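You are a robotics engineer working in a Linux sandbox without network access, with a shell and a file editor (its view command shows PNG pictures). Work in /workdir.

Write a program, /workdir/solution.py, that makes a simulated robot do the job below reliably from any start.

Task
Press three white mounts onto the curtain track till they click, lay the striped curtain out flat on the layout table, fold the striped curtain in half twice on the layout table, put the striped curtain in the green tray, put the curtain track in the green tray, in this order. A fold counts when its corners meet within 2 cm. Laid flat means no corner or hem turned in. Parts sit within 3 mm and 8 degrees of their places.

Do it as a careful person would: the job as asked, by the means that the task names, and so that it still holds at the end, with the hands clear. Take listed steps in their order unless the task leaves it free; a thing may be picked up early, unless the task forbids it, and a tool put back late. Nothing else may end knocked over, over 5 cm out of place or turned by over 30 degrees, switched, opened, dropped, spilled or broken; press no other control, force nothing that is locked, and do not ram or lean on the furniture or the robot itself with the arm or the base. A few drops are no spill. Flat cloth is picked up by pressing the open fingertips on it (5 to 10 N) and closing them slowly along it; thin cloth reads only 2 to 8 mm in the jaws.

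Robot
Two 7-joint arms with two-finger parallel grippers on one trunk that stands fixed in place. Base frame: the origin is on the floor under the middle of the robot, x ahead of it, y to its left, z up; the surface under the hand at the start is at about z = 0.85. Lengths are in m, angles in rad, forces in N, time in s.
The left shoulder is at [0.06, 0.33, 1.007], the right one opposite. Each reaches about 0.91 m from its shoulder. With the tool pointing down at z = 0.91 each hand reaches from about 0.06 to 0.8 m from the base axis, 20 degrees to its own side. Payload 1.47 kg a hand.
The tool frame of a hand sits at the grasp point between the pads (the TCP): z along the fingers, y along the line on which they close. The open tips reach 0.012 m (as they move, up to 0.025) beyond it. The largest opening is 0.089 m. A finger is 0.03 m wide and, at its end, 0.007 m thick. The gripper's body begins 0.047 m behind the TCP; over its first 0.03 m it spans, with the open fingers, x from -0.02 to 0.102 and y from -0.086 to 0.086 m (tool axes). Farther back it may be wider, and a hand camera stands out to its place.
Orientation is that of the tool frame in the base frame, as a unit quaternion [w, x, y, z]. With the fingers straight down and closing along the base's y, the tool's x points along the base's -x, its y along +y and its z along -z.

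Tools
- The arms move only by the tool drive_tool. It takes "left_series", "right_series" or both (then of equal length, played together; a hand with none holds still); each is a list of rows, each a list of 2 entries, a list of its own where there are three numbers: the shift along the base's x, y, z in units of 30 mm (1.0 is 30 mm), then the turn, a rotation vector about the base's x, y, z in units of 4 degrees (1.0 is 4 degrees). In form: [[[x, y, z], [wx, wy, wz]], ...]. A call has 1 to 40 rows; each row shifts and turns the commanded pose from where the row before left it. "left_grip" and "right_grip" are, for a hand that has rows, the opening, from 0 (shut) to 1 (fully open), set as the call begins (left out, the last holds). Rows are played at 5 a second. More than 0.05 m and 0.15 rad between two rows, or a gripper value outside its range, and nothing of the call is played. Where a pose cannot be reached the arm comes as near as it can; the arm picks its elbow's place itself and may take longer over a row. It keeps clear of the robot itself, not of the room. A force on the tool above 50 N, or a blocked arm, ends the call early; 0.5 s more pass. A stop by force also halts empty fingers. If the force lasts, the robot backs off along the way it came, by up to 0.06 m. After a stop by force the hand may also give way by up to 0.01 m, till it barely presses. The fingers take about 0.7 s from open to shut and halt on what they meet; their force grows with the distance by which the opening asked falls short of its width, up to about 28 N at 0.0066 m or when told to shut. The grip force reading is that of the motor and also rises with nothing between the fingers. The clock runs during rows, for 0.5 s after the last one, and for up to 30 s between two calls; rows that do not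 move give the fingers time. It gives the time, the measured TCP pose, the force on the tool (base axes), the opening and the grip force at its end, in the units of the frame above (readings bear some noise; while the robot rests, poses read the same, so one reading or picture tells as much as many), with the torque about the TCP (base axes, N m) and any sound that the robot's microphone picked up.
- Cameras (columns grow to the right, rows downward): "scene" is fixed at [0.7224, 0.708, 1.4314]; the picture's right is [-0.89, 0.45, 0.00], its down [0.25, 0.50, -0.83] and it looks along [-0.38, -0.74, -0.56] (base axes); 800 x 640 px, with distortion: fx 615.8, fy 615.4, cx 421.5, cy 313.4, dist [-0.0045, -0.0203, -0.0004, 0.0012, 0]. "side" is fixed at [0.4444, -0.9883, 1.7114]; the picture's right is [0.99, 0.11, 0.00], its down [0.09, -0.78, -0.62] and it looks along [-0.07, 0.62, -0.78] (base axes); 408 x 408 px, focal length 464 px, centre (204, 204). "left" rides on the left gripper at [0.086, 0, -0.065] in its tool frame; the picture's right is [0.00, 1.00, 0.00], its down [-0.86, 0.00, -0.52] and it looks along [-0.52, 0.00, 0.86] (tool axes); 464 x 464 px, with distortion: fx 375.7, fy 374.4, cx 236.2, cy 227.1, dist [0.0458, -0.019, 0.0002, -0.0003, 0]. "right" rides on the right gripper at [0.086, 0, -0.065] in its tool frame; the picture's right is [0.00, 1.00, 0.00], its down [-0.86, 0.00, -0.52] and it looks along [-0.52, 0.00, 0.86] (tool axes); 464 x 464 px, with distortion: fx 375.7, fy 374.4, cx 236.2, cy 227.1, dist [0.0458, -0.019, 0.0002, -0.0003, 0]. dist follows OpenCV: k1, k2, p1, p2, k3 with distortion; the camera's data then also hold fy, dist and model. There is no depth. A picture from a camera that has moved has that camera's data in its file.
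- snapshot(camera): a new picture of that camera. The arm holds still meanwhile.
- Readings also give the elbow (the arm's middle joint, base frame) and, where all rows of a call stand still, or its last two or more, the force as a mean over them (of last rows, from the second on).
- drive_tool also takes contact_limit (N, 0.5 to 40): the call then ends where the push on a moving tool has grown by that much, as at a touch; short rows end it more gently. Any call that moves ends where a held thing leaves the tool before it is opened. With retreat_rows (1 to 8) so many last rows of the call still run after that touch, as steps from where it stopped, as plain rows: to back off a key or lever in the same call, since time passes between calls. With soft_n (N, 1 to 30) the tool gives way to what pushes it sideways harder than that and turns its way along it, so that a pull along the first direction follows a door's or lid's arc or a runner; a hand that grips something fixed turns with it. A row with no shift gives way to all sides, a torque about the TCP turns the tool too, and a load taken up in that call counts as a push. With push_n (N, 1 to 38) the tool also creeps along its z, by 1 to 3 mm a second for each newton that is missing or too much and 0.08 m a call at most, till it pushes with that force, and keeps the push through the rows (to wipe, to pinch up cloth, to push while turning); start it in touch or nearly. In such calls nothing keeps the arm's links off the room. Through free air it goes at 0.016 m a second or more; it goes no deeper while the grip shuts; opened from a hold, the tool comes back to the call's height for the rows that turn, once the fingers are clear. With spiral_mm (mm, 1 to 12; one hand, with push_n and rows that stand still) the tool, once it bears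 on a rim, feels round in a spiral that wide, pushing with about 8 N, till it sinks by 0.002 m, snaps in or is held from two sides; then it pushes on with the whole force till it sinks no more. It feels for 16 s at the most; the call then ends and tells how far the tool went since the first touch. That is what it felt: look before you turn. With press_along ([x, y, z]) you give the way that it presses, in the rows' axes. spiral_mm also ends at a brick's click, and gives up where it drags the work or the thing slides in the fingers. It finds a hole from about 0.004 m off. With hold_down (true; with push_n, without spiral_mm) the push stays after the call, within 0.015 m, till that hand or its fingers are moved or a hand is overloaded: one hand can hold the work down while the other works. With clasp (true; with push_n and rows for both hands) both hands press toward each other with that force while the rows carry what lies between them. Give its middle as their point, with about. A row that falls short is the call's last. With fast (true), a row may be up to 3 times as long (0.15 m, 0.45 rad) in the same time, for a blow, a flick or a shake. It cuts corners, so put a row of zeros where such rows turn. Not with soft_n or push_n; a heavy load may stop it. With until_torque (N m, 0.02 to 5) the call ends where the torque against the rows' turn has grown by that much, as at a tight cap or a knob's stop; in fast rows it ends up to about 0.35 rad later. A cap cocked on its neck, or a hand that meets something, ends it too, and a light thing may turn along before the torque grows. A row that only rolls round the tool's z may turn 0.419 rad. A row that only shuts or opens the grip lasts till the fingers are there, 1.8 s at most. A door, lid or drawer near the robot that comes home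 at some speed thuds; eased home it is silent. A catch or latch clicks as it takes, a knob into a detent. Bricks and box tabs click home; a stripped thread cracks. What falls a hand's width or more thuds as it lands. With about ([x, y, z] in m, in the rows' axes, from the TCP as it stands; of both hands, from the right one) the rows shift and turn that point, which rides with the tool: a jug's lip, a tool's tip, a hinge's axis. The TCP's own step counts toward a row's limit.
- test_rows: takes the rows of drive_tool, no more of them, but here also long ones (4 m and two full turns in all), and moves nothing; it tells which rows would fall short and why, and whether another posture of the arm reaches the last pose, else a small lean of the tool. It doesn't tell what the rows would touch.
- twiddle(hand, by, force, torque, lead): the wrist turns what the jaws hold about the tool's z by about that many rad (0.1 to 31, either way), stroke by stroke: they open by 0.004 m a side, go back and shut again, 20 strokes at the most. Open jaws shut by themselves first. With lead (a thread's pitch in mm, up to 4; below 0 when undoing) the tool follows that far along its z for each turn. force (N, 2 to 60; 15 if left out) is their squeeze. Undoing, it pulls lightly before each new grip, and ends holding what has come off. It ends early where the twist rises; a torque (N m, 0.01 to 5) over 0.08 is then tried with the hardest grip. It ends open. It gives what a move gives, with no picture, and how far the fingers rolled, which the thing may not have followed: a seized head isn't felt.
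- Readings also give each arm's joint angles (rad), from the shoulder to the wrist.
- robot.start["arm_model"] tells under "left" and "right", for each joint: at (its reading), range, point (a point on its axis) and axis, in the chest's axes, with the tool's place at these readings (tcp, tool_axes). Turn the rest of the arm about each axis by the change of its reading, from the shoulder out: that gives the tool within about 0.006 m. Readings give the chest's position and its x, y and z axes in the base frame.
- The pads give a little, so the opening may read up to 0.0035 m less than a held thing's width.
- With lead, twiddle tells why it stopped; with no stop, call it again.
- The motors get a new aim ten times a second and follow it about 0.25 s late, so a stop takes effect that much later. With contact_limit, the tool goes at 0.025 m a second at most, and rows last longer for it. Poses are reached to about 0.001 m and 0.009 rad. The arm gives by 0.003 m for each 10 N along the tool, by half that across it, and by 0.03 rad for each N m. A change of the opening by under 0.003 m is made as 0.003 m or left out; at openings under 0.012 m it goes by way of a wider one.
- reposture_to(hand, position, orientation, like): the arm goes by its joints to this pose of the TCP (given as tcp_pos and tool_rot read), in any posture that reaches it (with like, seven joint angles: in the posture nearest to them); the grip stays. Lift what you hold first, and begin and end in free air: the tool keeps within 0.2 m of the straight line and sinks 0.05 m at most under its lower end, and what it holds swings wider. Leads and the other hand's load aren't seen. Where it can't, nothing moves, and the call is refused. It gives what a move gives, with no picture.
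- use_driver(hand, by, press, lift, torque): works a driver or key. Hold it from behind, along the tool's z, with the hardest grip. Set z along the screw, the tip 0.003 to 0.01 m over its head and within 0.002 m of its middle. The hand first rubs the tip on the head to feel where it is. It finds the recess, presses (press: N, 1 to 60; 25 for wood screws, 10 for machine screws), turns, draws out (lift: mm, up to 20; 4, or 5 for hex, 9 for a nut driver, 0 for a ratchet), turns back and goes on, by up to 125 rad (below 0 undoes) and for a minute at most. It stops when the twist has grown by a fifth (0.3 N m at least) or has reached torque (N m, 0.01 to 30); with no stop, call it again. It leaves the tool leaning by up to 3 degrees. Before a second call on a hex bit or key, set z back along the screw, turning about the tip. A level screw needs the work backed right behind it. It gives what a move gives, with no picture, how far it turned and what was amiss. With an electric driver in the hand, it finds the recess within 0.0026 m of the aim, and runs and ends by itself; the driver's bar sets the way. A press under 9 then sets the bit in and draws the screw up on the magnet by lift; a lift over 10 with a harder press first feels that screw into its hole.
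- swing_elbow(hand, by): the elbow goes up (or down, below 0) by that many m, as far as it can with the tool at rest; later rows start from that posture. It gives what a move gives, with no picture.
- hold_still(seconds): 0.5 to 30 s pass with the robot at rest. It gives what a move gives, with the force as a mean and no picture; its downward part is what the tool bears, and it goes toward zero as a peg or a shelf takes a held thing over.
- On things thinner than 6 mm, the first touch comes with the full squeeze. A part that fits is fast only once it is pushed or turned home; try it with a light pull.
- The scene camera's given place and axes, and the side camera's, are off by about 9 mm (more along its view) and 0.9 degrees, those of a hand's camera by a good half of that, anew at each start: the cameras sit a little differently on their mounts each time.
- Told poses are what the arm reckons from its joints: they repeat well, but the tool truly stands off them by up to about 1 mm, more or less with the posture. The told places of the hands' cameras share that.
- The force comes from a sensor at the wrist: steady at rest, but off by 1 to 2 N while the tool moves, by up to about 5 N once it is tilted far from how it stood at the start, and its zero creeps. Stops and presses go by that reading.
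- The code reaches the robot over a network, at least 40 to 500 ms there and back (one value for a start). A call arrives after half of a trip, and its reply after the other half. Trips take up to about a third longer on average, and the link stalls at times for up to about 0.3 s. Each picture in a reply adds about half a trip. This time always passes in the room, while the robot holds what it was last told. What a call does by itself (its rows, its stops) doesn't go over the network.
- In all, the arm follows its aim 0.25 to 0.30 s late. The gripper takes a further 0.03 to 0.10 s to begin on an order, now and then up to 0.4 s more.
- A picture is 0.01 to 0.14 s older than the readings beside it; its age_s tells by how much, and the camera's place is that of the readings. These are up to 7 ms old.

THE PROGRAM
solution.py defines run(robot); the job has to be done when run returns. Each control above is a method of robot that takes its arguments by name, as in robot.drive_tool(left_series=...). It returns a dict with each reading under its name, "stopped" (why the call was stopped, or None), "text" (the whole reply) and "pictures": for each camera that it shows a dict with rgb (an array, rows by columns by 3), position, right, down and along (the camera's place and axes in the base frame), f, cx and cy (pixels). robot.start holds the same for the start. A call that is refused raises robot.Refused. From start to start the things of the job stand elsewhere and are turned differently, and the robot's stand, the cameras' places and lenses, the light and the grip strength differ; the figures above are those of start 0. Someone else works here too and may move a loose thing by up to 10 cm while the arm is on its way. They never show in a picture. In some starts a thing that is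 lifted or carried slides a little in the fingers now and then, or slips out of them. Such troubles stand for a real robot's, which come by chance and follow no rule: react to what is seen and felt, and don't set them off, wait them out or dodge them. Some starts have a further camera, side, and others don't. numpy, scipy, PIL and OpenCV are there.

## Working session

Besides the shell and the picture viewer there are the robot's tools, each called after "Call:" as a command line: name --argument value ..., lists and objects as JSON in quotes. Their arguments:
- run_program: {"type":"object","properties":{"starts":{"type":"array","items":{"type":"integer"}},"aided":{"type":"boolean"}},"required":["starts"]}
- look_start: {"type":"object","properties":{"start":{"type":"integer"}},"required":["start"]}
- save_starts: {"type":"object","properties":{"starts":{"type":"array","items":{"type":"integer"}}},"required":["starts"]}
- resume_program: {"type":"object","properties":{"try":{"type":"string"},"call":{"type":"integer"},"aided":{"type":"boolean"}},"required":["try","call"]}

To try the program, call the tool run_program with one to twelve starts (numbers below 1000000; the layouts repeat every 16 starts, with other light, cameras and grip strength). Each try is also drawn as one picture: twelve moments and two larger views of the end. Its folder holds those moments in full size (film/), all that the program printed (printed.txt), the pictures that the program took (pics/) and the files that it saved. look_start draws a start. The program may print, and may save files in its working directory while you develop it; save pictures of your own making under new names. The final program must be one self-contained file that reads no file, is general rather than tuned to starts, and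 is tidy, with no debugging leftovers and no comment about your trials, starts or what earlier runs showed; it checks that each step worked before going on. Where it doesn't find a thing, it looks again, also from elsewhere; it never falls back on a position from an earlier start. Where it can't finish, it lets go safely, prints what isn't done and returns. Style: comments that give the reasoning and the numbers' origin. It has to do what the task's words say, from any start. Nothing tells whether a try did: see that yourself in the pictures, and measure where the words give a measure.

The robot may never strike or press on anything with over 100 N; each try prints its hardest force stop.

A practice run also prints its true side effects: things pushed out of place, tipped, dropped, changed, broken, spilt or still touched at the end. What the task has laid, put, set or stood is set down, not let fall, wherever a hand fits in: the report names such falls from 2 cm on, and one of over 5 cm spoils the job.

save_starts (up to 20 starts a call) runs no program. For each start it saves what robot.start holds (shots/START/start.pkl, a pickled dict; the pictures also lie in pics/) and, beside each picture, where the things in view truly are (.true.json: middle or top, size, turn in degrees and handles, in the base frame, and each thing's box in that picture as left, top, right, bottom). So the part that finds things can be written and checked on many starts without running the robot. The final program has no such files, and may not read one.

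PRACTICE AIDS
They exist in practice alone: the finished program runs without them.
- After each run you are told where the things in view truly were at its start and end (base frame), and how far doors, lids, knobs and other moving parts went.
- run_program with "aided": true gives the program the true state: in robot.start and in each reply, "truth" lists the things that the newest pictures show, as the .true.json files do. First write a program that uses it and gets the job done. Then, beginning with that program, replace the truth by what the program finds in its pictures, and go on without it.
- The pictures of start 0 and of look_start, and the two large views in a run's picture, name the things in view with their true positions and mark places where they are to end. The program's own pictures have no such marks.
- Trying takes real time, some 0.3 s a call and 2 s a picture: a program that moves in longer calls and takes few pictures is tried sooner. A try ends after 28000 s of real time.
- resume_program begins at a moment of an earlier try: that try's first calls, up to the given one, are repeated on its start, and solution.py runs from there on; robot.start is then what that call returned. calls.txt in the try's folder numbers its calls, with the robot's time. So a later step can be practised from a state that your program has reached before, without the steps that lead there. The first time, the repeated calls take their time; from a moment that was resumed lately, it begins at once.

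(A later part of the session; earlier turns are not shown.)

```bash
cd /workdir; cat prog/30_parts.py
```

```text
# ---------------------------------------------------------------------------------- finding parts

def ring(centre, radius, count=16):
    angles = np.arange(count) * 2 * PI / count
    return centre + radius * np.stack([np.cos(angles), np.sin(angles)], -1)


def dark_dots(plan, least):
    """Centres of the small dark spots on a grey or white ground, the darkest first."""
    dots = plan.blurred(plan.light, 0.005) - plan.blurred(plan.light, 0.0015)
    dots[plan.blurred(plan.grey, 0.005) < 0.65] = 0
    tops = np.argwhere((dots > least) & (dots == cv2.dilate(dots, np.ones((7, 7))))
                       & (plan.distance(~plan.seen) > 0.004))
    found = []
    for row, col in sorted(tops, key=lambda top: -dots[tuple(top)]):
        if row > 0 and col > 0:
            found.append(plan.place(peak(dots[row - 1:row + 2, col - 1:col + 2])[0]
                                    + (row - 1, col - 1)))
    return found


def find_mounts(pictures, near, span, floor=TABLE):
    """Mounts that stand upright on `floor`: an evenly white disc with a dark dot in its middle.

    The dashes on the curtains' tape are oblong and paler (0.5 under their ground at most, the
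    dots 0.6 and more), and the paint spots on the table have no dot. A quarter of the disc may
    be hidden, as under the edge of the curtain.
    """
    plan = Plan(pictures, floor + MOUNT_HEIGHT, 0.001, near, span)
    found = []
    for dot in dark_dots(plan, 0.1):
        face = np.median(plan.sample(plan.light, ring(dot, 0.006)))
        depth = face - plan.sample(plan.light, dot)
        rim = ring(dot, 0.01)
        even = (plan.sample(plan.grey, rim) > 0.6) & (abs(plan.sample(plan.light, rim) - face) < 0.15)
        oblong = np.ptp(plan.sample(plan.light, ring(dot, 0.003))) > 0.35 * depth
        if depth > 0.5 and not oblong and even.mean() > 0.65:
            found.append(dot)
    return found


@dataclass
class Track:
    centre: np.ndarray
    angle: float

    def along(self, distance):
        return self.centre + np.multiply.outer(distance, unit(self.angle))

    def stud(self, number):
        """Studs are numbered -1, 0 and 1."""
        return self.along(number * STUD_PITCH)

    def distance(self, xy):
        """How far points are from the track's middle line."""
        along = np.clip((xy - self.centre) @ unit(self.angle), -TRACK_LENGTH / 2, TRACK_LENGTH / 2)
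        return norm(xy - self.along(along))

    def outline(self):
        return self.along(np.linspace(-0.5, 0.5, 27) * TRACK_LENGTH)


def find_track(pictures, near, span):
    """The track: a grey bar with bare wood along both sides, which the curtains' tape lacks."""
    plan = Plan(pictures, TRACK_TOP, 0.003, near, span)
    offsets = (np.stack(np.indices((105, 105)), -1) - 52) * plan.cell
    best = (0, None)
    for angle in np.arange(0, PI, PI / 60):
        inside = abs(offsets @ unit(angle)) < 0.47 * TRACK_LENGTH
        across = offsets @ normal(unit(angle))
        mean = lambda image, kernel: cv2.filter2D(image.astype(np.float32), -1, kernel / kernel.sum(),
                                                  borderType=cv2.BORDER_CONSTANT)
        sides = [mean(plan.wood, inside & (abs(across - v) < 0.003)) for v in (-0.02, 0.02)]
        index, score = peak(mean(plan.grey, inside & (abs(across) < 0.005))
                            + 0.4 * np.minimum(*sides))
        if score > best[0]:
            best = score, Track(plan.place(index), angle)
    return refine_track(pictures, best[1], 0.05) if best[0] > 0.8 else None


def refine_track(pictures, guess, slack):
    """Fit the track's long edges and the inner edges of its black end caps, starting from a
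    guess that may be `slack` off lengthwise. None if it is not there; one end in view is enough."""
    track = fit_track_edges(pictures, guess, 0.45 * TRACK_LENGTH)
    if track is None:
        return None
    plan = Plan(pictures, TRACK_TOP, 0.0005, track.centre, (0.18 + slack, 0.005), track.angle)
    seen = plan.seen.all(1)
    light = np.where(seen, plan.light.mean(1), np.nan)
    spots = plan.middle[0] + np.arange(-slack, slack, plan.cell) / plan.cell
    read = lambda u: np.interp(spots + u / plan.cell, np.arange(len(light)), light)
    cap = TRACK_LENGTH / 2 - 0.006          # the caps are 6 mm long
    step = sum(np.nan_to_num(read(end * (cap - 0.002)) - read(end * (cap + 0.002)))
               * np.nan_to_num(read(end * (cap + 0.003)) < -0.35) for end in (-1, 1))
    index, contrast = peak(step)
    return Track(track.along(index[0] * plan.cell - slack), track.angle) if contrast > 0.3 else None


def fit_track_edges(pictures, guess, half_length):
    """Shift and turn a stretch of track across its length so that its top face fits."""
    plan = Plan(pictures, TRACK_TOP, 0.0005, guess.centre, (half_length, 0.03), guess.angle)
    grey, light = plan.blurred(plan.grey, 0.0005), plan.blurred(plan.light, 0.0005)
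    cells = lambda v: int(round(v / plan.cell))
    read = lambda image, v: np.roll(image, -cells(v), 1)
    edge, fit = TRACK_WIDTH / 2, 0
    for side in (-1, 1):
        inner, outer = side * (edge - 0.001), side * (edge + 0.001)
        # The side face that shows in slanted views may be grey too, but it is darker.
        fit = fit + (read(grey, inner) - read(grey, outer) + 0.5 * read(grey, side * 0.005)
                     + 0.5 * np.minimum(abs(read(light, inner) - read(light, outer)), 0.6)) \
            * read(plan.distance(~plan.seen) > 0.002, outer)
    rows = np.flatnonzero(plan.seen[:, plan.middle[1]])[::4]
    if len(rows) < 20:
        return None
    u = (rows - rows.mean()) * plan.cell
    shifts, slopes = np.arange(-0.012, 0.012, plan.cell), np.arange(-0.1, 0.1, 0.002)
    cols = plan.middle[1] + (shifts[:, None, None] + slopes[:, None] * u) / plan.cell
    scores = fit[rows, np.clip(cols.round().astype(int), 0, fit.shape[1] - 1)].mean(-1)
    (shift, slope), score = peak(scores)
    if score < 1.2:
        return None
    slope = slopes[0] + slope * 0.002
    shift = shifts[0] + shift * plan.cell + slope * (plan.middle[0] - rows.mean()) * plan.cell
    return Track(guess.centre + shift * normal(unit(guess.angle)), guess.angle + slope)


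def find_stud(picture, track, number):
    """A bare stud, from close by. Its top is the only thing on the plain metal that has an edge
    all the way round; shadows have one on a side or two."""
    plan = Plan([picture], TRACK_TOP + STUD_HEIGHT, 0.00025, track.stud(number), (0.012, 0.009), track.angle)
    slopes = np.stack(np.gradient(plan.blurred(plan.light, 0.0002), plan.cell), -1) @ plan.frame
    edges = [np.max([abs(plan.sample(slopes @ way, plan.xy + radius * way))
                     for radius in np.linspace(0.0019, STUD_WIDTH / 2, 4)], 0) for way in ring(0, 1)]
    index, score = peak(plan.blurred(np.log(np.clip(edges, 20, 400)).mean(0), 0.0003))
    print('S %.2f' % score, end=' ')
    return plan.place(index) if score > 4.5 else None


@dataclass
class Mount:
    """A mount: the middle of its head, and the way from its foot to its head."""
    head: np.ndarray
    axis: np.ndarray

    def discs(self):
        """The rims of the head (8 mm high) and of the neck (17 mm wide), as points."""
        side = np.cross(self.axis, [0.6, 0.8, 0])
        rim = ring(0, 1) @ np.array([side, np.cross(self.axis, side)]) / norm(side)
        return [np.concatenate([self.head + along * self.axis + radius * rim for along in ends])
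                for radius, ends in ((MOUNT_HEAD / 2, (0.004, -0.004)), (MOUNT_NECK / 2, (0, -0.018)))]


def inspect_mount(picture, near, track):
    """How the mount near a spot lies, by the outline that fits the white best; None if none does."""
    level = TABLE + MOUNT_HEIGHT / 2
    plan = Plan([picture], level, 0.0005, near, 0.045)
    white = (2 * plan.grey - 1) * plan.seen * (track.distance(plan.xy) > TRACK_WIDTH / 2 + 0.001)
    # Upright, on its head, or on its side, where the axis rises by 0.3 rad toward the head.
    ways = [(0.018, [0, 0, 1]), (0.004, [0, 0, -1])] \
        + [(0.0136, at_height(0.955 * way, 0.296)) for way in ring(0, 1, 36)]
    fits = []
    for height, axis in ways:
        shape = np.zeros(white.shape, np.uint8)
        for points in Mount(at_height(near, TABLE + height), np.array(axis)).discs():
            cells = plan.index(picture.point(picture.pixel(points), level))[:, ::-1]
            cv2.fillConvexPoly(shape, cv2.convexHull(cells.round().astype(np.int32)), 1)
        kernel = 2.0 * shape - (plan.distance(shape > 0) < 0.004)
        scores = cv2.filter2D(white.astype(np.float32), -1, kernel / abs(kernel).sum(),
                              borderType=cv2.BORDER_CONSTANT)
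        index, score = peak(scores * (norm(plan.xy - near) < 0.02))
        fits.append((score, Mount(at_height(plan.place(index), TABLE + height), np.array(axis))))
    return fits


def find_held_mount(picture, below_tcp):
    """The dot of the mount in the jaws, if its top is still that far under the TCP."""
    plan = Plan([picture], picture.tool.p[2] - below_tcp, 0.0005, picture.tool.p, 0.02)
    dots = plan.blurred(plan.light, 0.004) - plan.blurred(plan.light, 0.0012)
    dots[plan.distance(~plan.seen) < 0.006] = 0
    index, contrast = peak(dots)
    return plan.place(index) if contrast > 0.15 else None


def green(plan):
    return plan.opened((plan.red < -0.45) & (plan.yellow > -0.1), 0.01)


def find_tray(pictures, near):
    """Middle of the green tray and the direction of its long side, if it is wholly in view."""
    plan = Plan(pictures, TRAY_RIM, 0.002, near, 0.36)
    cells = np.argwhere(largest(green(plan)))
    if len(cells) < 100:
        return None
    corners = plan.place(cv2.boxPoints(cv2.minAreaRect(cells.astype(np.float32))))
    long, short = sorted(np.diff(corners[:3], axis=0), key=norm, reverse=True)
    if abs(np.array([norm(long), norm(short)]) - TRAY_SIZE).max() > 0.025:
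        return None
    return corners.mean(0), heading(long * np.sign(long[0]))
```

```bash
cd /workdir; cat prog/50_arms.py prog/60_track.py
```

```text
# ---------------------------------------------------------------------------------- moving

PARK = {hand: Pose([0.33, 0.45 * SIDE[hand], 1.1], PI) for hand in HANDS}
CLEAR = 0.965       # TCP height at which the fingertips pass over the heaped curtain (7 cm high)


def overhead(xy, z):
    """The pose whose camera, set at 0.54 rad to the fingers, looks straight down on xy."""
    return Pose([xy[0] - 0.04, xy[1], z], PI, (0.54, 0))


class Arms:
    """The robot, moved by poses instead of rows, with calibrated pictures."""

    def __init__(self, robot):
        self.robot, self.readings = robot, robot.start
        self.errors = {hand: np.zeros(6) for hand in HANDS}
        self.clicks = 0         # mounts heard to snap on, less those heard to pop off

    def call(self, control, **arguments):
        """Work a control; returns why it was stopped, or None."""
        reply = getattr(self.robot, control)(**arguments)
        for line in reply['text'].splitlines():
            if 'heard:' in line:
                self.clicks += line.count('snap') - line.count('pop')
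        self.readings = {**self.readings, **reply}
        return reply['stopped']

    def pose(self, hand):
        p = self.readings[f'{hand}_tcp_pos']
        axes = Rotation.from_quat(np.roll(self.readings[f'{hand}_tool_rot'], -1)).as_matrix()
        slant = max(norm(axes[:2, 2]), 1e-9)
        lean = axes[:2, 2] / slant * math.atan2(slant, -axes[2, 2])
        yaw = -heading((Pose(p, 0, lean).axes().T @ axes)[:, 0])
        # The last joint tells in which turn the yaw lies.
        rough = azimuth(hand, p) + SIDE[hand] * (self.readings[f'{hand}_joint angles'][6] + PI)
        return Pose(p, rough + wrap(yaw - rough), lean)

    def width(self, hand):
        return self.readings[f'{hand}_grip_width']

    def holds(self, hand, least, most):
        return least < self.width(hand) < most and self.readings[f'{hand}_grip_force'] > 12

    def look(self, hand):
        self.call('snapshot', camera=hand)
        return Picture(self.readings['pictures'][hand], self.pose(hand), self.width(hand),
                       self.errors[hand])

    def move(self, paths, opening=None, step=0.04, turn=0.13, rest=0, **options):
        """Lead one or both hands through their poses, in rows of at most `step` and `turn`,
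        and add `rest` rows that stand still. Returns why it was stopped, or None."""
        legs = {hand: [self.pose(hand)] + (path if isinstance(path, list) else [path])
                for hand, path in paths.items()}
        rows = {hand: [] for hand in paths}
        for stage in zip(*(zip(poses, poses[1:]) for poses in legs.values())):
            count = math.ceil(max(max(norm(b.p - a.p) / step, 1e-6,
                                      math.hypot(b.yaw - a.yaw, norm(b.lean - a.lean)) / turn)
                                  for a, b in stage))
            for hand, (a, b) in zip(legs, stage):
                poses = [a.toward(b, i / count) for i in range(count + 1)]
                for old, new in zip(poses, poses[1:]):
                    spin = Rotation.from_matrix(new.axes() @ old.axes().T).as_rotvec(degrees=True)
                    rows[hand].append([((new.p - old.p) / 0.03).tolist(), (spin / 4).tolist()])
        for hand in rows:
            rows[hand] += [[[0, 0, 0], [0, 0, 0]]] * rest
            if opening is not None:
                options[f'{hand}_grip'] = opening / OPEN
        for first in range(0, len(rows[hand]), 40):
            series = {f'{hand}_series': rows[hand][first:first + 40] for hand in rows}
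            stopped = self.call('drive_tool', **series, **options)
            if stopped:
                return stopped
        return None

    def stay(self, hands, opening=None, rest=1, **options):
        """Work the jaws or press without moving."""
        return self.move({hand: [] for hand in hands}, opening, rest=rest, **options)

    def arrived(self, goals, within):
        return all(norm(self.pose(hand).p - goal.p) < within
                   and abs(wrap(self.pose(hand).yaw - goal.yaw)) < 0.1 for hand, goal in goals.items())

    def settle(self, goals, within):
        """Move to the goals and take out what the arms fall short by."""
        for _ in range(3):
            if self.arrived(goals, within):
                break
            self.move(goals, rest=1)
        return self.arrived(goals, within)

    def rise(self, z=CLEAR):
        low = {hand: self.pose(hand).z(z) for hand in HANDS if self.pose(hand).p[2] < z - 0.005}
        if low:
            self.move(low)

    def travel(self, goals, opening=OPEN):
        """Take empty hands up, across and down to their goals; a hand without one makes room."""
        ends = {hand: legal(hand, goals.get(hand, PARK[hand])) for hand in HANDS}
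        self.rise()
        self.move({hand: end.z(max(end.p[2], CLEAR)) for hand, end in ends.items()}, opening,
                  step=0.07, turn=0.28, rest=1, fast=True)
        for hand in HANDS:
            self.unwind(hand, ends[hand])
        return self.settle({hand: ends[hand] for hand in goals}, 0.004)

    def unwind(self, hand, pose):
        """Bring the elbow back above the line from shoulder to wrist. Left to itself it drifts
        round the shoulder, till it hangs low over the table or the first joint is at its limit."""
        if abs(self.readings[f'{hand}_joint angles'][2]) < 1.1:
            return
        # On the way the tool may sink by 0.05 m.
        here, pose = self.pose(hand), pose.z(max(pose.p[2], CLEAR + 0.04))
        if here.p[2] < CLEAR + 0.035:
            self.move({hand: here.z(pose.p[2])})
        turn = azimuth(hand, pose.p)
        try:
            self.call('reposture_to', hand=hand, position=pose.p.tolist(),
                      orientation=np.roll(Rotation.from_matrix(pose.axes()).as_quat(), 1).tolist(),
                      like=[-SIDE[hand] * turn, 0, 0, 1.8, 0, 1.2, SIDE[hand] * (pose.yaw - turn) - PI])
        except self.robot.Refused:
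            self.call('swing_elbow', hand=hand, by=0.15)

    def calibrate(self):
        """Look at the bare middle of the table from several sides and heights."""
        shots = [(hand, self.look(hand)) for hand in HANDS]
        for view in (lambda side: Pose([0.5, 0.16 * side, 0.99], 0.0),
                     lambda side: Pose([0.52, 0.16 * side, 0.99], PI),
                     lambda side: overhead((0.52, 0.2 * side), 1.25)):
            self.travel({hand: view(SIDE[hand]) for hand in HANDS})
            shots += [(hand, self.look(hand)) for hand in HANDS]
        self.errors = camera_errors(shots)

    def survey(self, attempt=0):
        """Both cameras' pictures of the table, each attempt from another place."""
        x, y = [(0.52, 0.27), (0.6, 0.2), (0.44, 0.36), (0.56, 0.4)][attempt % 4]
        self.travel({hand: overhead((x, y * SIDE[hand]), 1.26) for hand in HANDS})
        return [self.look(hand) for hand in HANDS]


# ---------------------------------------------------------------------------------- track and mounts

MOUNT_GRIP = TABLE + 0.029      # TCP height: the fingertips end 5 mm above the mount's foot
TRACK_GRIP = TABLE + 0.0285     # here they end 4 mm above the table
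LIFT = 0.042                    # clears mounts and the tray's rim, yet a slip does no harm
JAWS = 0.042                    # opening on the way down to a part: 8 mm of play a side or more
PITCHES = (0, 0.2, -0.2, 0.35, -0.35, 0.5, -0.5)    # tilting the fingers outward adds reach


def fingers(pose, opening=JAWS):
    """Points on the outline of the two fingertips."""
    ahead = unit(pose.yaw)
    return np.array([pose.p[:2] + side * (opening / 2 + out) * normal(ahead) + along * ahead
                     for side in (-1, 1) for out in (0, 0.008) for along in (-0.015, 0, 0.015)])


def pitched(point, yaw, pitch, depth):
    """The pose, tilted about the closing line, that has `point` that deep beyond the TCP."""
    return Pose(point, yaw, pitch * unit(yaw)).drawn_back(depth)


def grid(xs, ys):
    return [np.array([x, y]) for x in xs for y in ys]


class Scene:
    """Track, mounts and free room, as one survey shows them."""

    def __init__(self, pictures, mistaken=()):
        self.table = Table(pictures)
        self.track = find_track(pictures, (0.55, 0.0), (0.38, 0.65))
        self.loose, self.bare = [], []
        for picture in pictures:
            for xy in find_mounts([picture], picture.position, 0.34):
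                if all(norm(xy - other) > 0.015 for other in self.loose + list(mistaken)):
                    self.loose.append(xy)
        for number in (-1, 0, 1) if self.track else ():
            stud = self.track.stud(number)
            self.loose = [xy for xy in self.loose if norm(xy - stud) > 0.015]
            if not any(norm(xy - stud) < 0.008 for picture in pictures
                       for xy in find_mounts([picture], stud, 0.04, TRACK_TOP)):
                self.bare.append(number)

    def room(self, points, mount=None, track=True):
        """The least distance of the points from anything but that mount (and the track)."""
        gaps = [self.table.room(points), self.table.plan.sample(self.table.to_curtain, points).min()]
        gaps += [norm(points - xy).min() - MOUNT_HEAD / 2 for xy in self.loose if xy is not mount]
        if track:
            gaps.append(norm(points[:, None] - self.track.outline()).min() - MOUNT_HEAD / 2)
        return min(gaps)

    def way(self, start, end):
        """A point by way of which something carried low gets round the curtain."""
        def cost(via):
            line = np.concatenate([np.linspace(start, via, 20), np.linspace(via, end, 20)])
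            gap = self.table.plan.sample(self.table.to_curtain, line)
            return norm(via - start) + norm(end - via) + np.maximum(0.06 - gap, 0).sum()
        return min([(start + end) / 2] + grid(np.arange(0.4, 0.65, 0.04), np.arange(-0.2, 0.4, 0.04)),
                   key=cost)


class TrackWork:
    """Everything that is done with the track and its mounts."""

    def __init__(self, arms):
        self.arms = arms
        self.mistaken = []      # spots that looked like a mount only from afar
        self.misses = 0

    def survey(self):
        """A scene with the track and all three mounts in it, or as many as can be found."""
        scenes = []
        for attempt in range(4):
            scene = Scene(self.arms.survey(attempt), self.mistaken)
            if scene.track:
                scenes.append(scene)
                if len(scene.loose) >= len(scene.bare):
                    return scene
        if not scenes:
            raise GiveUp('the track is nowhere to be seen')
        return max(scenes, key=lambda scene: len(scene.loose) - len(scene.bare))

    def fit_mounts(self):
        for _ in range(16):
            scene = self.survey()
            if not scene.bare and self.arms.clicks >= 3:
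                return scene
            if not self.workable(scene.track):
                self.move_track(scene, self.work_place(scene))
            elif not scene.bare:
                self.press_all(scene.track)
            elif scene.loose:
                self.fit_one(scene)
            else:
                raise GiveUp('a mount is nowhere to be seen')
        raise GiveUp('not all mounts have clicked')

    @staticmethod
    def workable(track, spare=0.008):
        """Whether either hand gets above every stud with its fingers upright."""
        return all(reach_room(hand, Pose(at_height(track.stud(number), 0.93), 0)) > spare
                   for hand in HANDS for number in (-1, 1))

    def work_place(self, scene):
        places = [Track(xy, angle) for xy in grid(np.arange(0.38, 0.6, 0.02), np.arange(-0.12, 0.1, 0.03))
                  for angle in np.arange(0, PI, PI / 12)]
        return max((place for place in places if self.workable(place, 0.02)),
                   key=lambda place: min(scene.room(place.outline(), track=False), 0.06)
                   - 0.01 * norm(place.centre - scene.track.centre))

    # -- carrying

    def put_down(self, hand, pose):
        """Lower what the hand holds till it stands, let go and lift the hand clear."""
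        self.arms.move({hand: pose.up(0.008)})
        self.arms.move({hand: pose.up(-0.008)}, contact_limit=4)
        self.let_go(hand)

    def let_go(self, hand):
        self.arms.stay([hand], JAWS)
        self.arms.move({hand: self.arms.pose(hand).drawn_back(0.05)})

    def take(self, hand, pose, width):
        """Go down round a part and shut the jaws; True if they hold something of that width."""
        arms = self.arms
        arms.settle({hand: pose.drawn_back(0.035)}, 0.001)
        if not arms.move({hand: pose}, JAWS, contact_limit=6):
            arms.stay([hand], 0)
            if arms.holds(hand, width - 0.002, width + 0.001):
                return True
        self.let_go(hand)
        return False

    def carry(self, hand, path, width):
        """False if the part has slipped out on the way."""
        self.arms.move({hand: path}, step=0.03)
        return self.arms.holds(hand, width - 0.003, width + 0.002)

    def track_grasps(self, scene, place, floor):
        """All ways (cost, hand, offset, yaw, pitch, pose at the end) to move the track there."""
        for hand in HANDS:
            for yaw in (scene.track.angle, scene.track.angle + PI):
                # Between two studs, and as near the middle as may be, so that it hangs level.
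                for offset in (-0.075, -0.038, 0.038, 0.075):
                    for pitch in PITCHES:
                        grasp = legal(hand, self.track_grasp(scene.track.centre, offset, yaw, pitch))
                        cramped = max(0.01 - scene.room(fingers(grasp), track=False), 0)
                        for turned in (place.angle, place.angle + PI):
                            end = self.track_grasp(place.centre, offset, turned, pitch)
                            end = legal(hand, end.up(floor - TABLE))
                            if feasible(hand, grasp.up(LIFT), end.up(LIFT)):
                                cost = 10 * abs(offset) + abs(pitch) + 100 * cramped \
                                    + 0.1 * abs(end.yaw - grasp.yaw)
                                yield cost, hand, offset, yaw, pitch, end

    @staticmethod
    def track_grasp(centre, offset, yaw, pitch):
        # A tilted fingertip dips by half its width times the tilt.
        tip = at_height(centre + offset * unit(yaw), TRACK_GRIP - TIP + 0.015 * abs(pitch))
        return pitched(tip, yaw, pitch, TIP)

    def move_track(self, scene, place, floor=TABLE):
        """Try once to move the track to a place; the next look tells whether that worked."""
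        arms = self.arms
        ways = sorted(self.track_grasps(scene, place, floor), key=lambda way: way[0])
        if not ways:
            raise GiveUp('the track is out of reach')
        _, hand, offset, yaw, pitch, end = ways[0]
        arms.travel({hand: self.track_grasp(scene.track.centre, offset, yaw, pitch).drawn_back(0.08)},
                    JAWS)
        track = refine_track([arms.look(hand)], Track(scene.track.centre, yaw), 0.02)
        if track is None:
            return
        grasp = legal(hand, self.track_grasp(track.centre, offset, track.angle, pitch))
        if self.take(hand, grasp, TRACK_WIDTH) \
                and self.carry(hand, [grasp.up(LIFT), end.z(grasp.p[2] + LIFT)], TRACK_WIDTH):
            self.put_down(hand, end)

    def park_track(self):
        """Get the finished track out of the curtain's way, beyond the tray; returns the table."""
        for _ in range(6):
            scene = self.fit_mounts()
            if scene.track.outline()[:, 1].max() < -0.23:
                return scene.table
            places = [Track(xy, angle) for xy in grid(np.arange(0.5, 0.75, 0.01), (-0.41,))
                      for angle in (PI / 2 - 0.2, PI / 2, PI / 2 + 0.2)]
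            self.move_track(scene, max(places, key=lambda place: -0.01 * place.centre[0]
                                       + min(scene.room(place.outline(), track=False), 0.06)))
        raise GiveUp('the track could not be moved out of the way')

    # -- mounts

    def mount_grasps(self, scene):
        """All ways (cost, hand, mount, pose) to take a loose mount."""
        for mount in scene.loose:
            for yaw in np.arange(0, 2 * PI, PI / 12):
                for pitch in PITCHES:
                    pose = pitched(at_height(mount, MOUNT_GRIP - 0.011), yaw, pitch, 0.011)
                    cramped = max(0.012 - scene.room(fingers(pose), mount), 0)
                    for hand in HANDS:
                        if feasible(hand, pose.up(LIFT)):
                            cost = 2 * abs(pitch) + 100 * cramped - 0.1 * yaw_room(hand, pose) \
                                + norm(mount - SHOULDER[hand][:2])
                            yield cost, hand, mount, legal(hand, pose)

    def fit_one(self, scene):
        """Try once to fit a mount, or first to bring it where it can be taken upright."""
        arms = self.arms
        ways = sorted(self.mount_grasps(scene), key=lambda way: way[0])
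        if not ways:
            raise GiveUp('a mount is out of reach')
        _, hand, mount, grasp = ways[min(3 * self.misses, len(ways) - 1)]
        arms.travel({hand: grasp.drawn_back(0.055)}, JAWS)
        seen = [xy for xy in find_mounts([arms.look(hand)], mount, 0.04) if norm(xy - mount) < 0.012]
        if not seen:
            self.mistaken = self.mistaken[-1:] + [mount]
            return
        grasp = grasp.at(grasp.p + at_height(seen[0] - mount, 0))
        if not self.take(hand, grasp, MOUNT_HEAD):
            self.misses += 1
            return
        self.misses = 0
        grasp = arms.pose(hand)
        if norm(grasp.lean) > 0.1 or not self.seat(scene, hand, grasp):
            if arms.holds(hand, MOUNT_HEAD - 0.004, MOUNT_HEAD + 0.004):
                self.stand_mount(scene, hand, mount, grasp)

    def stand_mount(self, scene, hand, mount, grasp):
        """Set the held mount on a free spot where it is easy to take."""
        here = self.arms.pose(hand)
        spot = max(grid(np.arange(0.4, 0.64, 0.02), np.arange(-0.1, 0.3, 0.02) * SIDE[hand]),
                   key=lambda xy: min(scene.room(xy[None], mount), 0.06) - 0.02 * norm(xy - here.p[:2])
                   + min(reach_room(hand, Pose(at_height(xy, 0.93), 0)), 0.04))
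        end = here.at(at_height(spot, grasp.p[2]))
        if self.carry(hand, [here.z(grasp.p[2] + LIFT), end.up(LIFT)], MOUNT_HEAD):
            self.put_down(hand, end)

    def seat(self, scene, hand, grasp):
        """Put the held mount on a bare stud and press it; False if the stud was not found."""
        arms, track = self.arms, scene.track
        below_tcp = grasp.p[2] - TABLE - MOUNT_HEIGHT
        held = find_held_mount(arms.look(hand), below_tcp)
        # Hover across the track and 25 mm past the stud, so that the camera sees it.
        hovers = [(number, legal(hand, Pose(at_height(track.stud(number) + 0.025 * unit(yaw),
                                                      grasp.p[2] + LIFT), yaw)))
                  for number in scene.bare for yaw in (track.angle - PI / 2, track.angle + PI / 2)]
        number, hover = max(hovers, key=lambda way: min(yaw_room(hand, way[1]), 0.8)
                            + min(reach_room(hand, way[1]), 0.02) * 30
                            - 0.05 * abs(way[1].yaw - grasp.yaw))
        via = grasp.toward(hover, 0.5).at(at_height(scene.way(grasp.p[:2], hover.p[:2]), hover.p[2]))
        if held is None or not self.carry(hand, [grasp.up(LIFT), via, hover], MOUNT_HEAD):
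            return False
        arms.settle({hand: hover}, 0.002)
        picture = arms.look(hand)
        stud, dot, hover = find_stud(picture, track, number), find_held_mount(picture, below_tcp), \
            picture.tool
        if stud is None or dot is None:
            return False
        in_jaws = lambda xy, pose: at_height(xy - pose.p[:2], 0) @ pose.axes()
        if norm(in_jaws(dot, hover) - in_jaws(held, grasp)) > 0.0015:
            return False        # it has slid, and one picture cannot tell which way
        home = Pose(at_height(hover.p[:2] + stud - dot, grasp.p[2] + TRACK_TOP - TABLE), hover.yaw)
        arms.move({hand: home.z(hover.p[2])})
        arms.settle({hand: home.up(STUD_HEIGHT + 0.003)}, 0.0004)
        self.press(hand, home)
        self.let_go(hand)
        return True

    def press(self, hand, home):
        arms, clicks = self.arms, self.arms.clicks
        arms.move({hand: home.up(0.001)}, contact_limit=4)
        if arms.pose(hand).p[2] > home.p[2] + 0.005:
            arms.stay([hand], push_n=25, spiral_mm=4)
        for force in (25, 35):
            if arms.clicks == clicks:
                arms.stay([hand], rest=5, push_n=force)

    def press_all(self, track):
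        """Press the mounts that sit on the studs with shut fingertips till all have clicked."""
        arms = self.arms
        for number in (-1, 0, 1):
            if arms.clicks < 3:
                hand = 'left' if track.stud(number)[1] > 0 else 'right'
                top = Pose(at_height(track.stud(number), TRACK_TOP + MOUNT_HEIGHT + TIP), PI)
                arms.travel({hand: top.up(0.015)}, 0)
                arms.move({hand: legal(hand, top)}, contact_limit=4)
                arms.stay([hand], rest=5, push_n=30)
        arms.clicks = max(arms.clicks, 3)       # what takes 30 N without a sound is home already

    def into_tray(self, place):
        """Lay the track at its place in the tray."""
        for _ in range(6):
            scene = Scene(look_at_tray(self.arms))
            if scene.track is None:
                scene = self.survey()
            if norm(scene.track.centre - place.centre) < 0.03:
                return
            self.move_track(scene, place, TRAY_FLOOR)
        raise GiveUp('the track is not in the tray')


def look_at_tray(arms):
    arms.travel({'right': overhead((0.46, -0.48), 1.3)})
    return [arms.look('right')]
```

```bash
cd /workdir; cat prog/40_cloth.py prog/80_run.py; cat dev/wrap.py dev/build.sh
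```

```text
# ---------------------------------------------------------------------------------- seeing the curtain

def orange(plan):
    """Body and hem of the striped curtain; the red swatch is much less yellow."""
    return plan.opened((plan.red > 0.17) & (plan.yellow > -0.05), 0.003)


def line_through(points):
    middle = points.mean(0)
    direction = np.linalg.svd(points - middle, full_matrices=False)[2][0]
    return middle, direction * np.sign(direction @ (points[-1] - points[0]) + 1e-12)


def crossing(a, b):
    """Where two lines (point, direction) meet."""
    return a[0] + a[1] * ((b[0] - a[0]) @ normal(b[1])) / (a[1] @ normal(b[1]) + 1e-12)


@dataclass
class Corner:
    """A real corner of the curtain, with the directions in which its two edges leave it."""
    xy: np.ndarray
    edges: list
    tape: int = None        # which of the two edges carries the tape


class Cloth:
    """The striped curtain from above: orange with cream stripes, a white tape along one edge
    and a dark hem along the other three. An edge that shows neither is a fold."""

    def __init__(self, pictures, near, table):
        self.plan = plan = Plan(pictures, TABLE + 0.002, 0.001, near, (0.42, 0.5))
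        # Closing by 20 mm bridges the cream stripes, by 45 mm the tape as well.
        core = largest(plan.closed(orange(plan), 0.02))
        self.found = core.sum() * plan.cell ** 2 > 0.004
        if not self.found:
            return
        close_by = plan.distance(core) < 0.035
        coloured = orange(plan) & close_by
        white = (plan.pale > 0.5) & (plan.grey > 0) & (plan.light > -0.6) & close_by \
            & (plan.closed(coloured, 0.045) | ~table.marked(plan.xy))
        self.tape = plan.opened(plan.closed(white, 0.003), 0.014)   # too wide for a stripe
        # The hem's hue, (G - B) / (R - B), is 0.09 under the body's and its light 0.35 under.
        red, blue = np.exp(plan.red + 0.17), np.exp(-plan.yellow - 0.27)
        hue = (1 - blue) / np.maximum(red - blue, 1e-3)
        hue, light = (image - np.percentile(image[coloured], 55) for image in (hue, plan.light))
        self.hem = plan.opened(coloured & (hue < -0.01) & (hue / 0.09 + light / 0.35 < -1), 0.005)
        # A 3 mm strip of the body shows outside the tape, whose corners the opening has rounded.
        fringe = (plan.distance(self.tape) < 0.006) & (white | (plan.red > 0.08))
        body = largest(plan.closed(core | coloured | self.tape | fringe, 0.016))
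        border = max(cv2.findContours(body.astype(np.uint8), cv2.RETR_EXTERNAL,
                                      cv2.CHAIN_APPROX_NONE)[0], key=len)
        self.body = cv2.fillPoly(np.zeros(body.shape, np.uint8), [border], 1) > 0
        self.tape &= self.body
        self.hem &= self.body
        self.centre = plan.xy[self.body].mean(0)
        self.whole = plan.distance(~plan.seen)[self.body].min() > 0.003
        # The outline in steps of 1 mm, running anticlockwise.
        points = plan.place(border[:, 0, ::-1])
        if cv2.contourArea(points.astype(np.float32), oriented=True) < 0:
            points = points[::-1]
        run = np.cumsum(norm(points - np.roll(points, 1, 0)))
        self.outline = np.stack([np.interp(np.arange(0, run[-1], 0.001), run, c) for c in points.T], -1)

    def stretch(self, start, first, last):
        """Outline points from `first` to `last` mm on from the point numbered `start`."""
        return self.outline[(start + np.linspace(first, last, abs(last - first) + 1).astype(int))
                            % len(self.outline)]

    def share(self, mask, points):
        return self.plan.sample(mask, points).mean()

    def corners(self):
        """The curtain's real corners on the outline: about square, with hem or tape on both edges."""
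        ahead, behind = (np.roll(self.outline, n, 0) - self.outline for n in (-30, 30))
        angle = np.arctan2(ahead[:, 0] * behind[:, 1] - ahead[:, 1] * behind[:, 0],
                           (ahead * behind).sum(1)) % (2 * PI)
        sharpest = np.min([np.roll(angle, n) for n in range(-20, 21)], 0)
        found = []
        for i in np.flatnonzero((angle == sharpest) & (angle < 2.1) & (angle > 1.0)):
            lines = [line_through(self.stretch(i, 5 * way, 36 * way)) for way in (1, -1)]
            xy, edges = crossing(*lines), [line[1] for line in lines]
            if norm(xy - self.outline[i]) > 0.012 or abs(edges[0] @ edges[1]) > 0.45:
                continue
            # Look at the middle of the hem (14 mm wide or more) and of the tape (3 to 25 mm in).
            inside = lambda way, first, last, depth: self.stretch(i, first * way, last * way) \
                + depth * way * normal(edges[way < 0])
            hem = [self.share(self.hem, inside(way, 28, 48, 0.007)) > 0.6 for way in (1, -1)]
            tape = [self.share(self.tape, inside(way, 10, 48, 0.013)) > 0.7 for way in (1, -1)]
            if all(hem) and self.share(self.hem, xy + 0.01 * sum(edges)) > 0.5:
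                found.append(Corner(xy, edges))
            found += [Corner(xy, edges, k) for k in (0, 1) if tape[k] and hem[1 - k]]
        return found

    def tape_ends(self):
        """Points on the visible tape 15 mm from its two ends, the right one first."""
        points = self.plan.xy[self.tape]
        if len(points) < 200:
            return None
        middle, direction = line_through(points)
        along = (points - middle) @ direction * np.sign(direction[1] + 1e-9)
        ends = [points[abs(along - limit) < 0.03] for limit in (along.min(), along.max())]
        return [end[norm(end - np.median(end, axis=0)).argmin()] for end in ends]

    def quadrangle(self):
        """The corners, anticlockwise, of four straight sides fitted to the outline, and the
        outline's largest distance from those sides."""
        box = cv2.boxPoints(cv2.minAreaRect(self.outline.astype(np.float32))).astype(float)
        box = box[np.argsort([heading(c - box.mean(0)) for c in box])]
        for _ in range(2):
            sides = [(a, (b - a) / norm(b - a)) for a, b in zip(box, np.roll(box, -1, 0))]
            off = np.array([abs((self.outline - a) @ normal(d)) for a, d in sides])
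            own = [self.outline[off.argmin(0) == k] for k in range(4)]
            if min(map(len, own)) < 20:
                return box, np.inf
            lines = [line_through(points) for points in own]
            box = np.array([crossing(lines[k - 1], lines[k]) for k in range(4)])
        return box, off.min(0).max()

    def edging(self, a, b):
        """How much of the worst 5 cm of the side from a to b (anticlockwise) shows hem or tape."""
        along = np.arange(0.01, norm(b - a) - 0.01, 0.002)[:, None] * (b - a) / norm(b - a) + a
        inward = normal(b - a) / norm(b - a)
        shows = np.max([self.plan.sample(self.hem | self.tape, along + depth * inward)
                        for depth in (0.007, 0.013)], 0)
        return np.convolve(shows, np.ones(25) / 25, 'valid').min() if len(shows) > 25 else 0

    def flaw(self):
        """How far, in m, the curtain is from a flat rectangle of its size; infinite if an edge
        or corner is turned in."""
        box, ragged = self.quadrangle()
        following = np.roll(box, -1, 0)
        if not self.whole or ragged > 0.03 or len(self.corners()) < 4 \
                or min(self.edging(a, b) for a, b in zip(box, following)) < 0.7:
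            return np.inf
        sides = norm(following - box)
        size = np.roll([CLOTH_LONG, CLOTH_SHORT] * 2, int(sides[1] > sides[0]))
        skew = abs(norm(box[0] - box[2]) - norm(box[1] - box[3])) / 2
        return max(abs(sides - size).max(), skew, ragged)


def find_corner(picture, guess, table):
    """Where a corner lies that is partly hidden; the guess itself if its edges do not show."""
    plan = Plan([picture], TABLE + 0.003, 0.001, guess.xy, 0.11)
    cloth = orange(plan) | (plan.seen & (plan.pale > 0.5) & ~table.marked(plan.xy))
    offsets = (np.stack(np.indices((141, 141)), -1) - 70) * plan.cell @ np.array(guess.edges).T
    depth, along = offsets.min(-1), offsets.max(-1)
    # The tip itself may curl, so go by both edges from 15 to 50 mm away from it.
    kernel = np.sign(depth) * (abs(depth) < 0.007) * (along > 0.015) * (along < 0.05)
    scores = cv2.filter2D(cloth.astype(np.float32) - plan.wood, -1, kernel / abs(kernel).sum())
    index, score = peak(scores * (norm(plan.xy - guess.xy) < 0.055))
    return plan.place(index) if score > 0.4 else guess.xy


class Table:
    """What lies on the table that is no part of the job, from a view of all of it."""

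    def __init__(self, pictures):
        self.plan = plan = Plan(pictures, TABLE, 0.002, (0.5, 0), (0.42, 0.8))
        curtain = plan.distance(largest(plan.closed(orange(plan), 0.02)))
        other = plan.seen & ~plan.wood & (curtain > 0.035)
        # The paint spots are flat and at most 5 cm across, so they are in nobody's way.
        things = plan.opened(other & (plan.grey < 0.1), 0.012) | plan.opened(other, 0.06)
        self.marks = plan.distance(plan.seen & (plan.pale > 0.4) & (curtain > 0.035)) < 0.004
        self.clearance = plan.distance(things)
        self.to_curtain = curtain
        wood = plan.xy[plan.opened(plan.wood, 0.02) & (abs(plan.xy[..., 1]) < 0.3)]
        self.edge = np.percentile(wood[:, 0], 0.5)      # x of the table's near edge

    def marked(self, xy):
        return self.plan.sample(self.marks, xy) > 0.5

    def room(self, xy):
        """The least distance of these points from other things and from the table's edge."""
        return min(self.plan.sample(self.clearance, xy).min(), np.min(xy[..., 0]) - self.edge)


# ---------------------------------------------------------------------------------- the job

def run(robot):
    arms = Arms(robot)
    try:
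        arms.calibrate()
        track = TrackWork(arms)
        curtain = CurtainWork(arms, track.park_track())
        place = curtain.into_tray(curtain.fold_twice(curtain.lay_flat()))
        track.into_tray(place)
        print('Done.')
    except GiveUp as trouble:
        print(f'Not done: {trouble}.')
    arms.travel({})


# ======================= DEV WRAPPER (not part of the final program)
import os, time, traceback, builtins, functools
_LOG = open('log.txt', 'w')
START = int(os.getcwd().split('start')[-1]) if 'start' in os.getcwd() else 0
def log(*a):
    _LOG.write(' '.join(str(x) for x in a) + '\n'); _LOG.flush()
np.set_printoptions(precision=4, suppress=True, legacy='1.25')
class _Proxy:
    def __init__(s, r): s.r = r; s.start = r.start; s.Refused = r.Refused; s.n = 0; s.clock = r.start.get('clock', 0); s.truth = r.start.get('truth')
    def __getattr__(s, name):
        def f(**kw):
            t = time.time(); r = getattr(s.r, name)(**kw); s.n += 1
            opts = {k: (round(v, 2) if isinstance(v, float) else v) for k, v in kw.items() if not k.endswith('series') and k not in ('position', 'orientation', 'like')}
            rows = [f'{k[0]}{len(v)}' for k, v in kw.items() if k.endswith('series')]
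            extra = [l[:150] for l in r['text'].split('\n') if not l.startswith(('left', 'right', 'chest', 'clock', 'taken', 'stopped'))]
            line = f'[{s.n} {name[:5]} {" ".join(rows)} {opts} t={r.get("clock", s.clock):.0f} real {time.time() - t:.0f}] {(r["stopped"] or "")[:90]} {" ".join(extra)}'
            s.clock = r.get('clock', s.clock)
            if 'left_tcp_pos' in r:
                for h in HANDS:
                    if r[h + '_tcp_pos'][2] < 0.96 or r[h + '_grip_force'] > 5 or r['stopped']:
                        line += f' | {h[0]} {r[h + "_tcp_pos"]} F{r[h + "_contact_force"]} w{r[h + "_grip_width"]} gf{r[h + "_grip_force"]}'
            log(line)
            if 'left_elbow' in r and name != 'snapshot': log('   J', *[f"{h[0]} {np.round(r[h + '_joint angles'], 1).tolist()} e{np.round(r[h + '_elbow'], 2).tolist()}" for h in HANDS])
            if r.get('truth'):
                s.truth = r['truth']
                for t in r['truth']:
                    if t['name'] == 'striped curtain': log('   T curtain', t['own_corners'], 'top', t['top_z'], 'open', t['lies_open'])
                log('   T', *[f"{t['name'][-5:]} {t['centre']} y{t.get('yaw')} t{t.get('tilt')};" for t in r['truth'] if t['name'] in ('track mount', 'curtain track')])
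            return r
        return f
def _trace(cls, *names):
    for name in names:
        def deco(fn, name=name):
            @functools.wraps(fn)
            def g(*a, **k):
                log('>', name, *[x for x in a[1:] if isinstance(x, (str, int, float, Pose, Track, dict))]); r = fn(*a, **k)
                if isinstance(r, (bool, Track, np.ndarray, tuple)) or cls is None: log('<', name, r)
                if isinstance(r, Scene): log('< scene', r.track, 'loose', r.loose, 'bare', r.bare, 'edge', r.table.edge)
                if isinstance(r, Cloth):
                    q = r.quadrangle(); log('< cloth', 'flaw %.3f' % r.flaw(), 'rag %.3f' % q[1], 'box', q[0].round(3).tolist(), 'corners', [(c.xy.round(3).tolist(), c.tape) for c in r.corners()])
                return r
            return g
        if cls is None: globals()[name] = deco(globals()[name])
        elif hasattr(cls, name): setattr(cls, name, deco(getattr(cls, name)))
def resumed(robot, name):
    import pickle
    errors, d = pickle.load(open(f'/workdir/runs/{name}/state.pkl', 'rb'))
    table = Table.__new__(Table); table.__dict__.update(d); table.plan = Plan.__new__(Plan); table.plan.__dict__.update(d['plan'])
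    arms = Arms(robot); arms.errors = errors; arms.clicks = 3
    if 'left_tcp_pos' not in arms.readings: arms.call('hold_still', seconds=0.5)
    return arms, table
def counter():
    n = int(open('/workdir/dev/counter').read()); open('/workdir/dev/counter', 'w').write(str(n + 1)); return n
def see(arms, text=''):
    arms.call('snapshot', camera='scene')
    for t in arms.readings.get('truth') or []:
        if t['name'] == 'striped curtain': 
            c = np.array(t['own_corners']); print(text, (c * 1000).round().astype(int).tolist(), t['top_z'], t['lies_open'], 'gaps', [int(1000 * norm(c[i] - c[j])) for i in range(4) for j in range(i) if norm(c[i] - c[j]) < 0.1]); return c
#VARIANTS
_trace(TrackWork, 'survey', 'move_track', 'take', 'fit_one', 'stand_mount', 'seat', 'press', 'press_all', 'into_tray', 'right_mount')
_trace(CurtainWork, 'look', 'pinch', 'drag', 'lay', 'first_fold', 'second_fold', 'into_tray', 'lay_flat')
_trace(None, 'find_stud', 'find_held_mount', 'find_tray', 'find_corner')
_run = run
def run(robot):
    global PROXY
    PROXY = _Proxy(robot)
    try: _run(PROXY)
    except Exception: log(traceback.format_exc()); print(traceback.format_exc()[-300:])
    log('END cpu', time.process_time())
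#!/bin/bash
# usage: build.sh [variant file]
cd /workdir
python3 - "$1" <<'PY'
import sys, glob
s = ''.join(open(f).read() for f in sorted(glob.glob('prog/*.py')))
w = open('dev/wrap.py').read().replace('#VARIANTS', open(sys.argv[1]).read() if sys.argv[1] else '')
open('solution.py', 'w').write(s + w)
compile(s + w, 'solution.py', 'exec')
PY
python3 -m pyflakes solution.py 2>/dev/null | head
```

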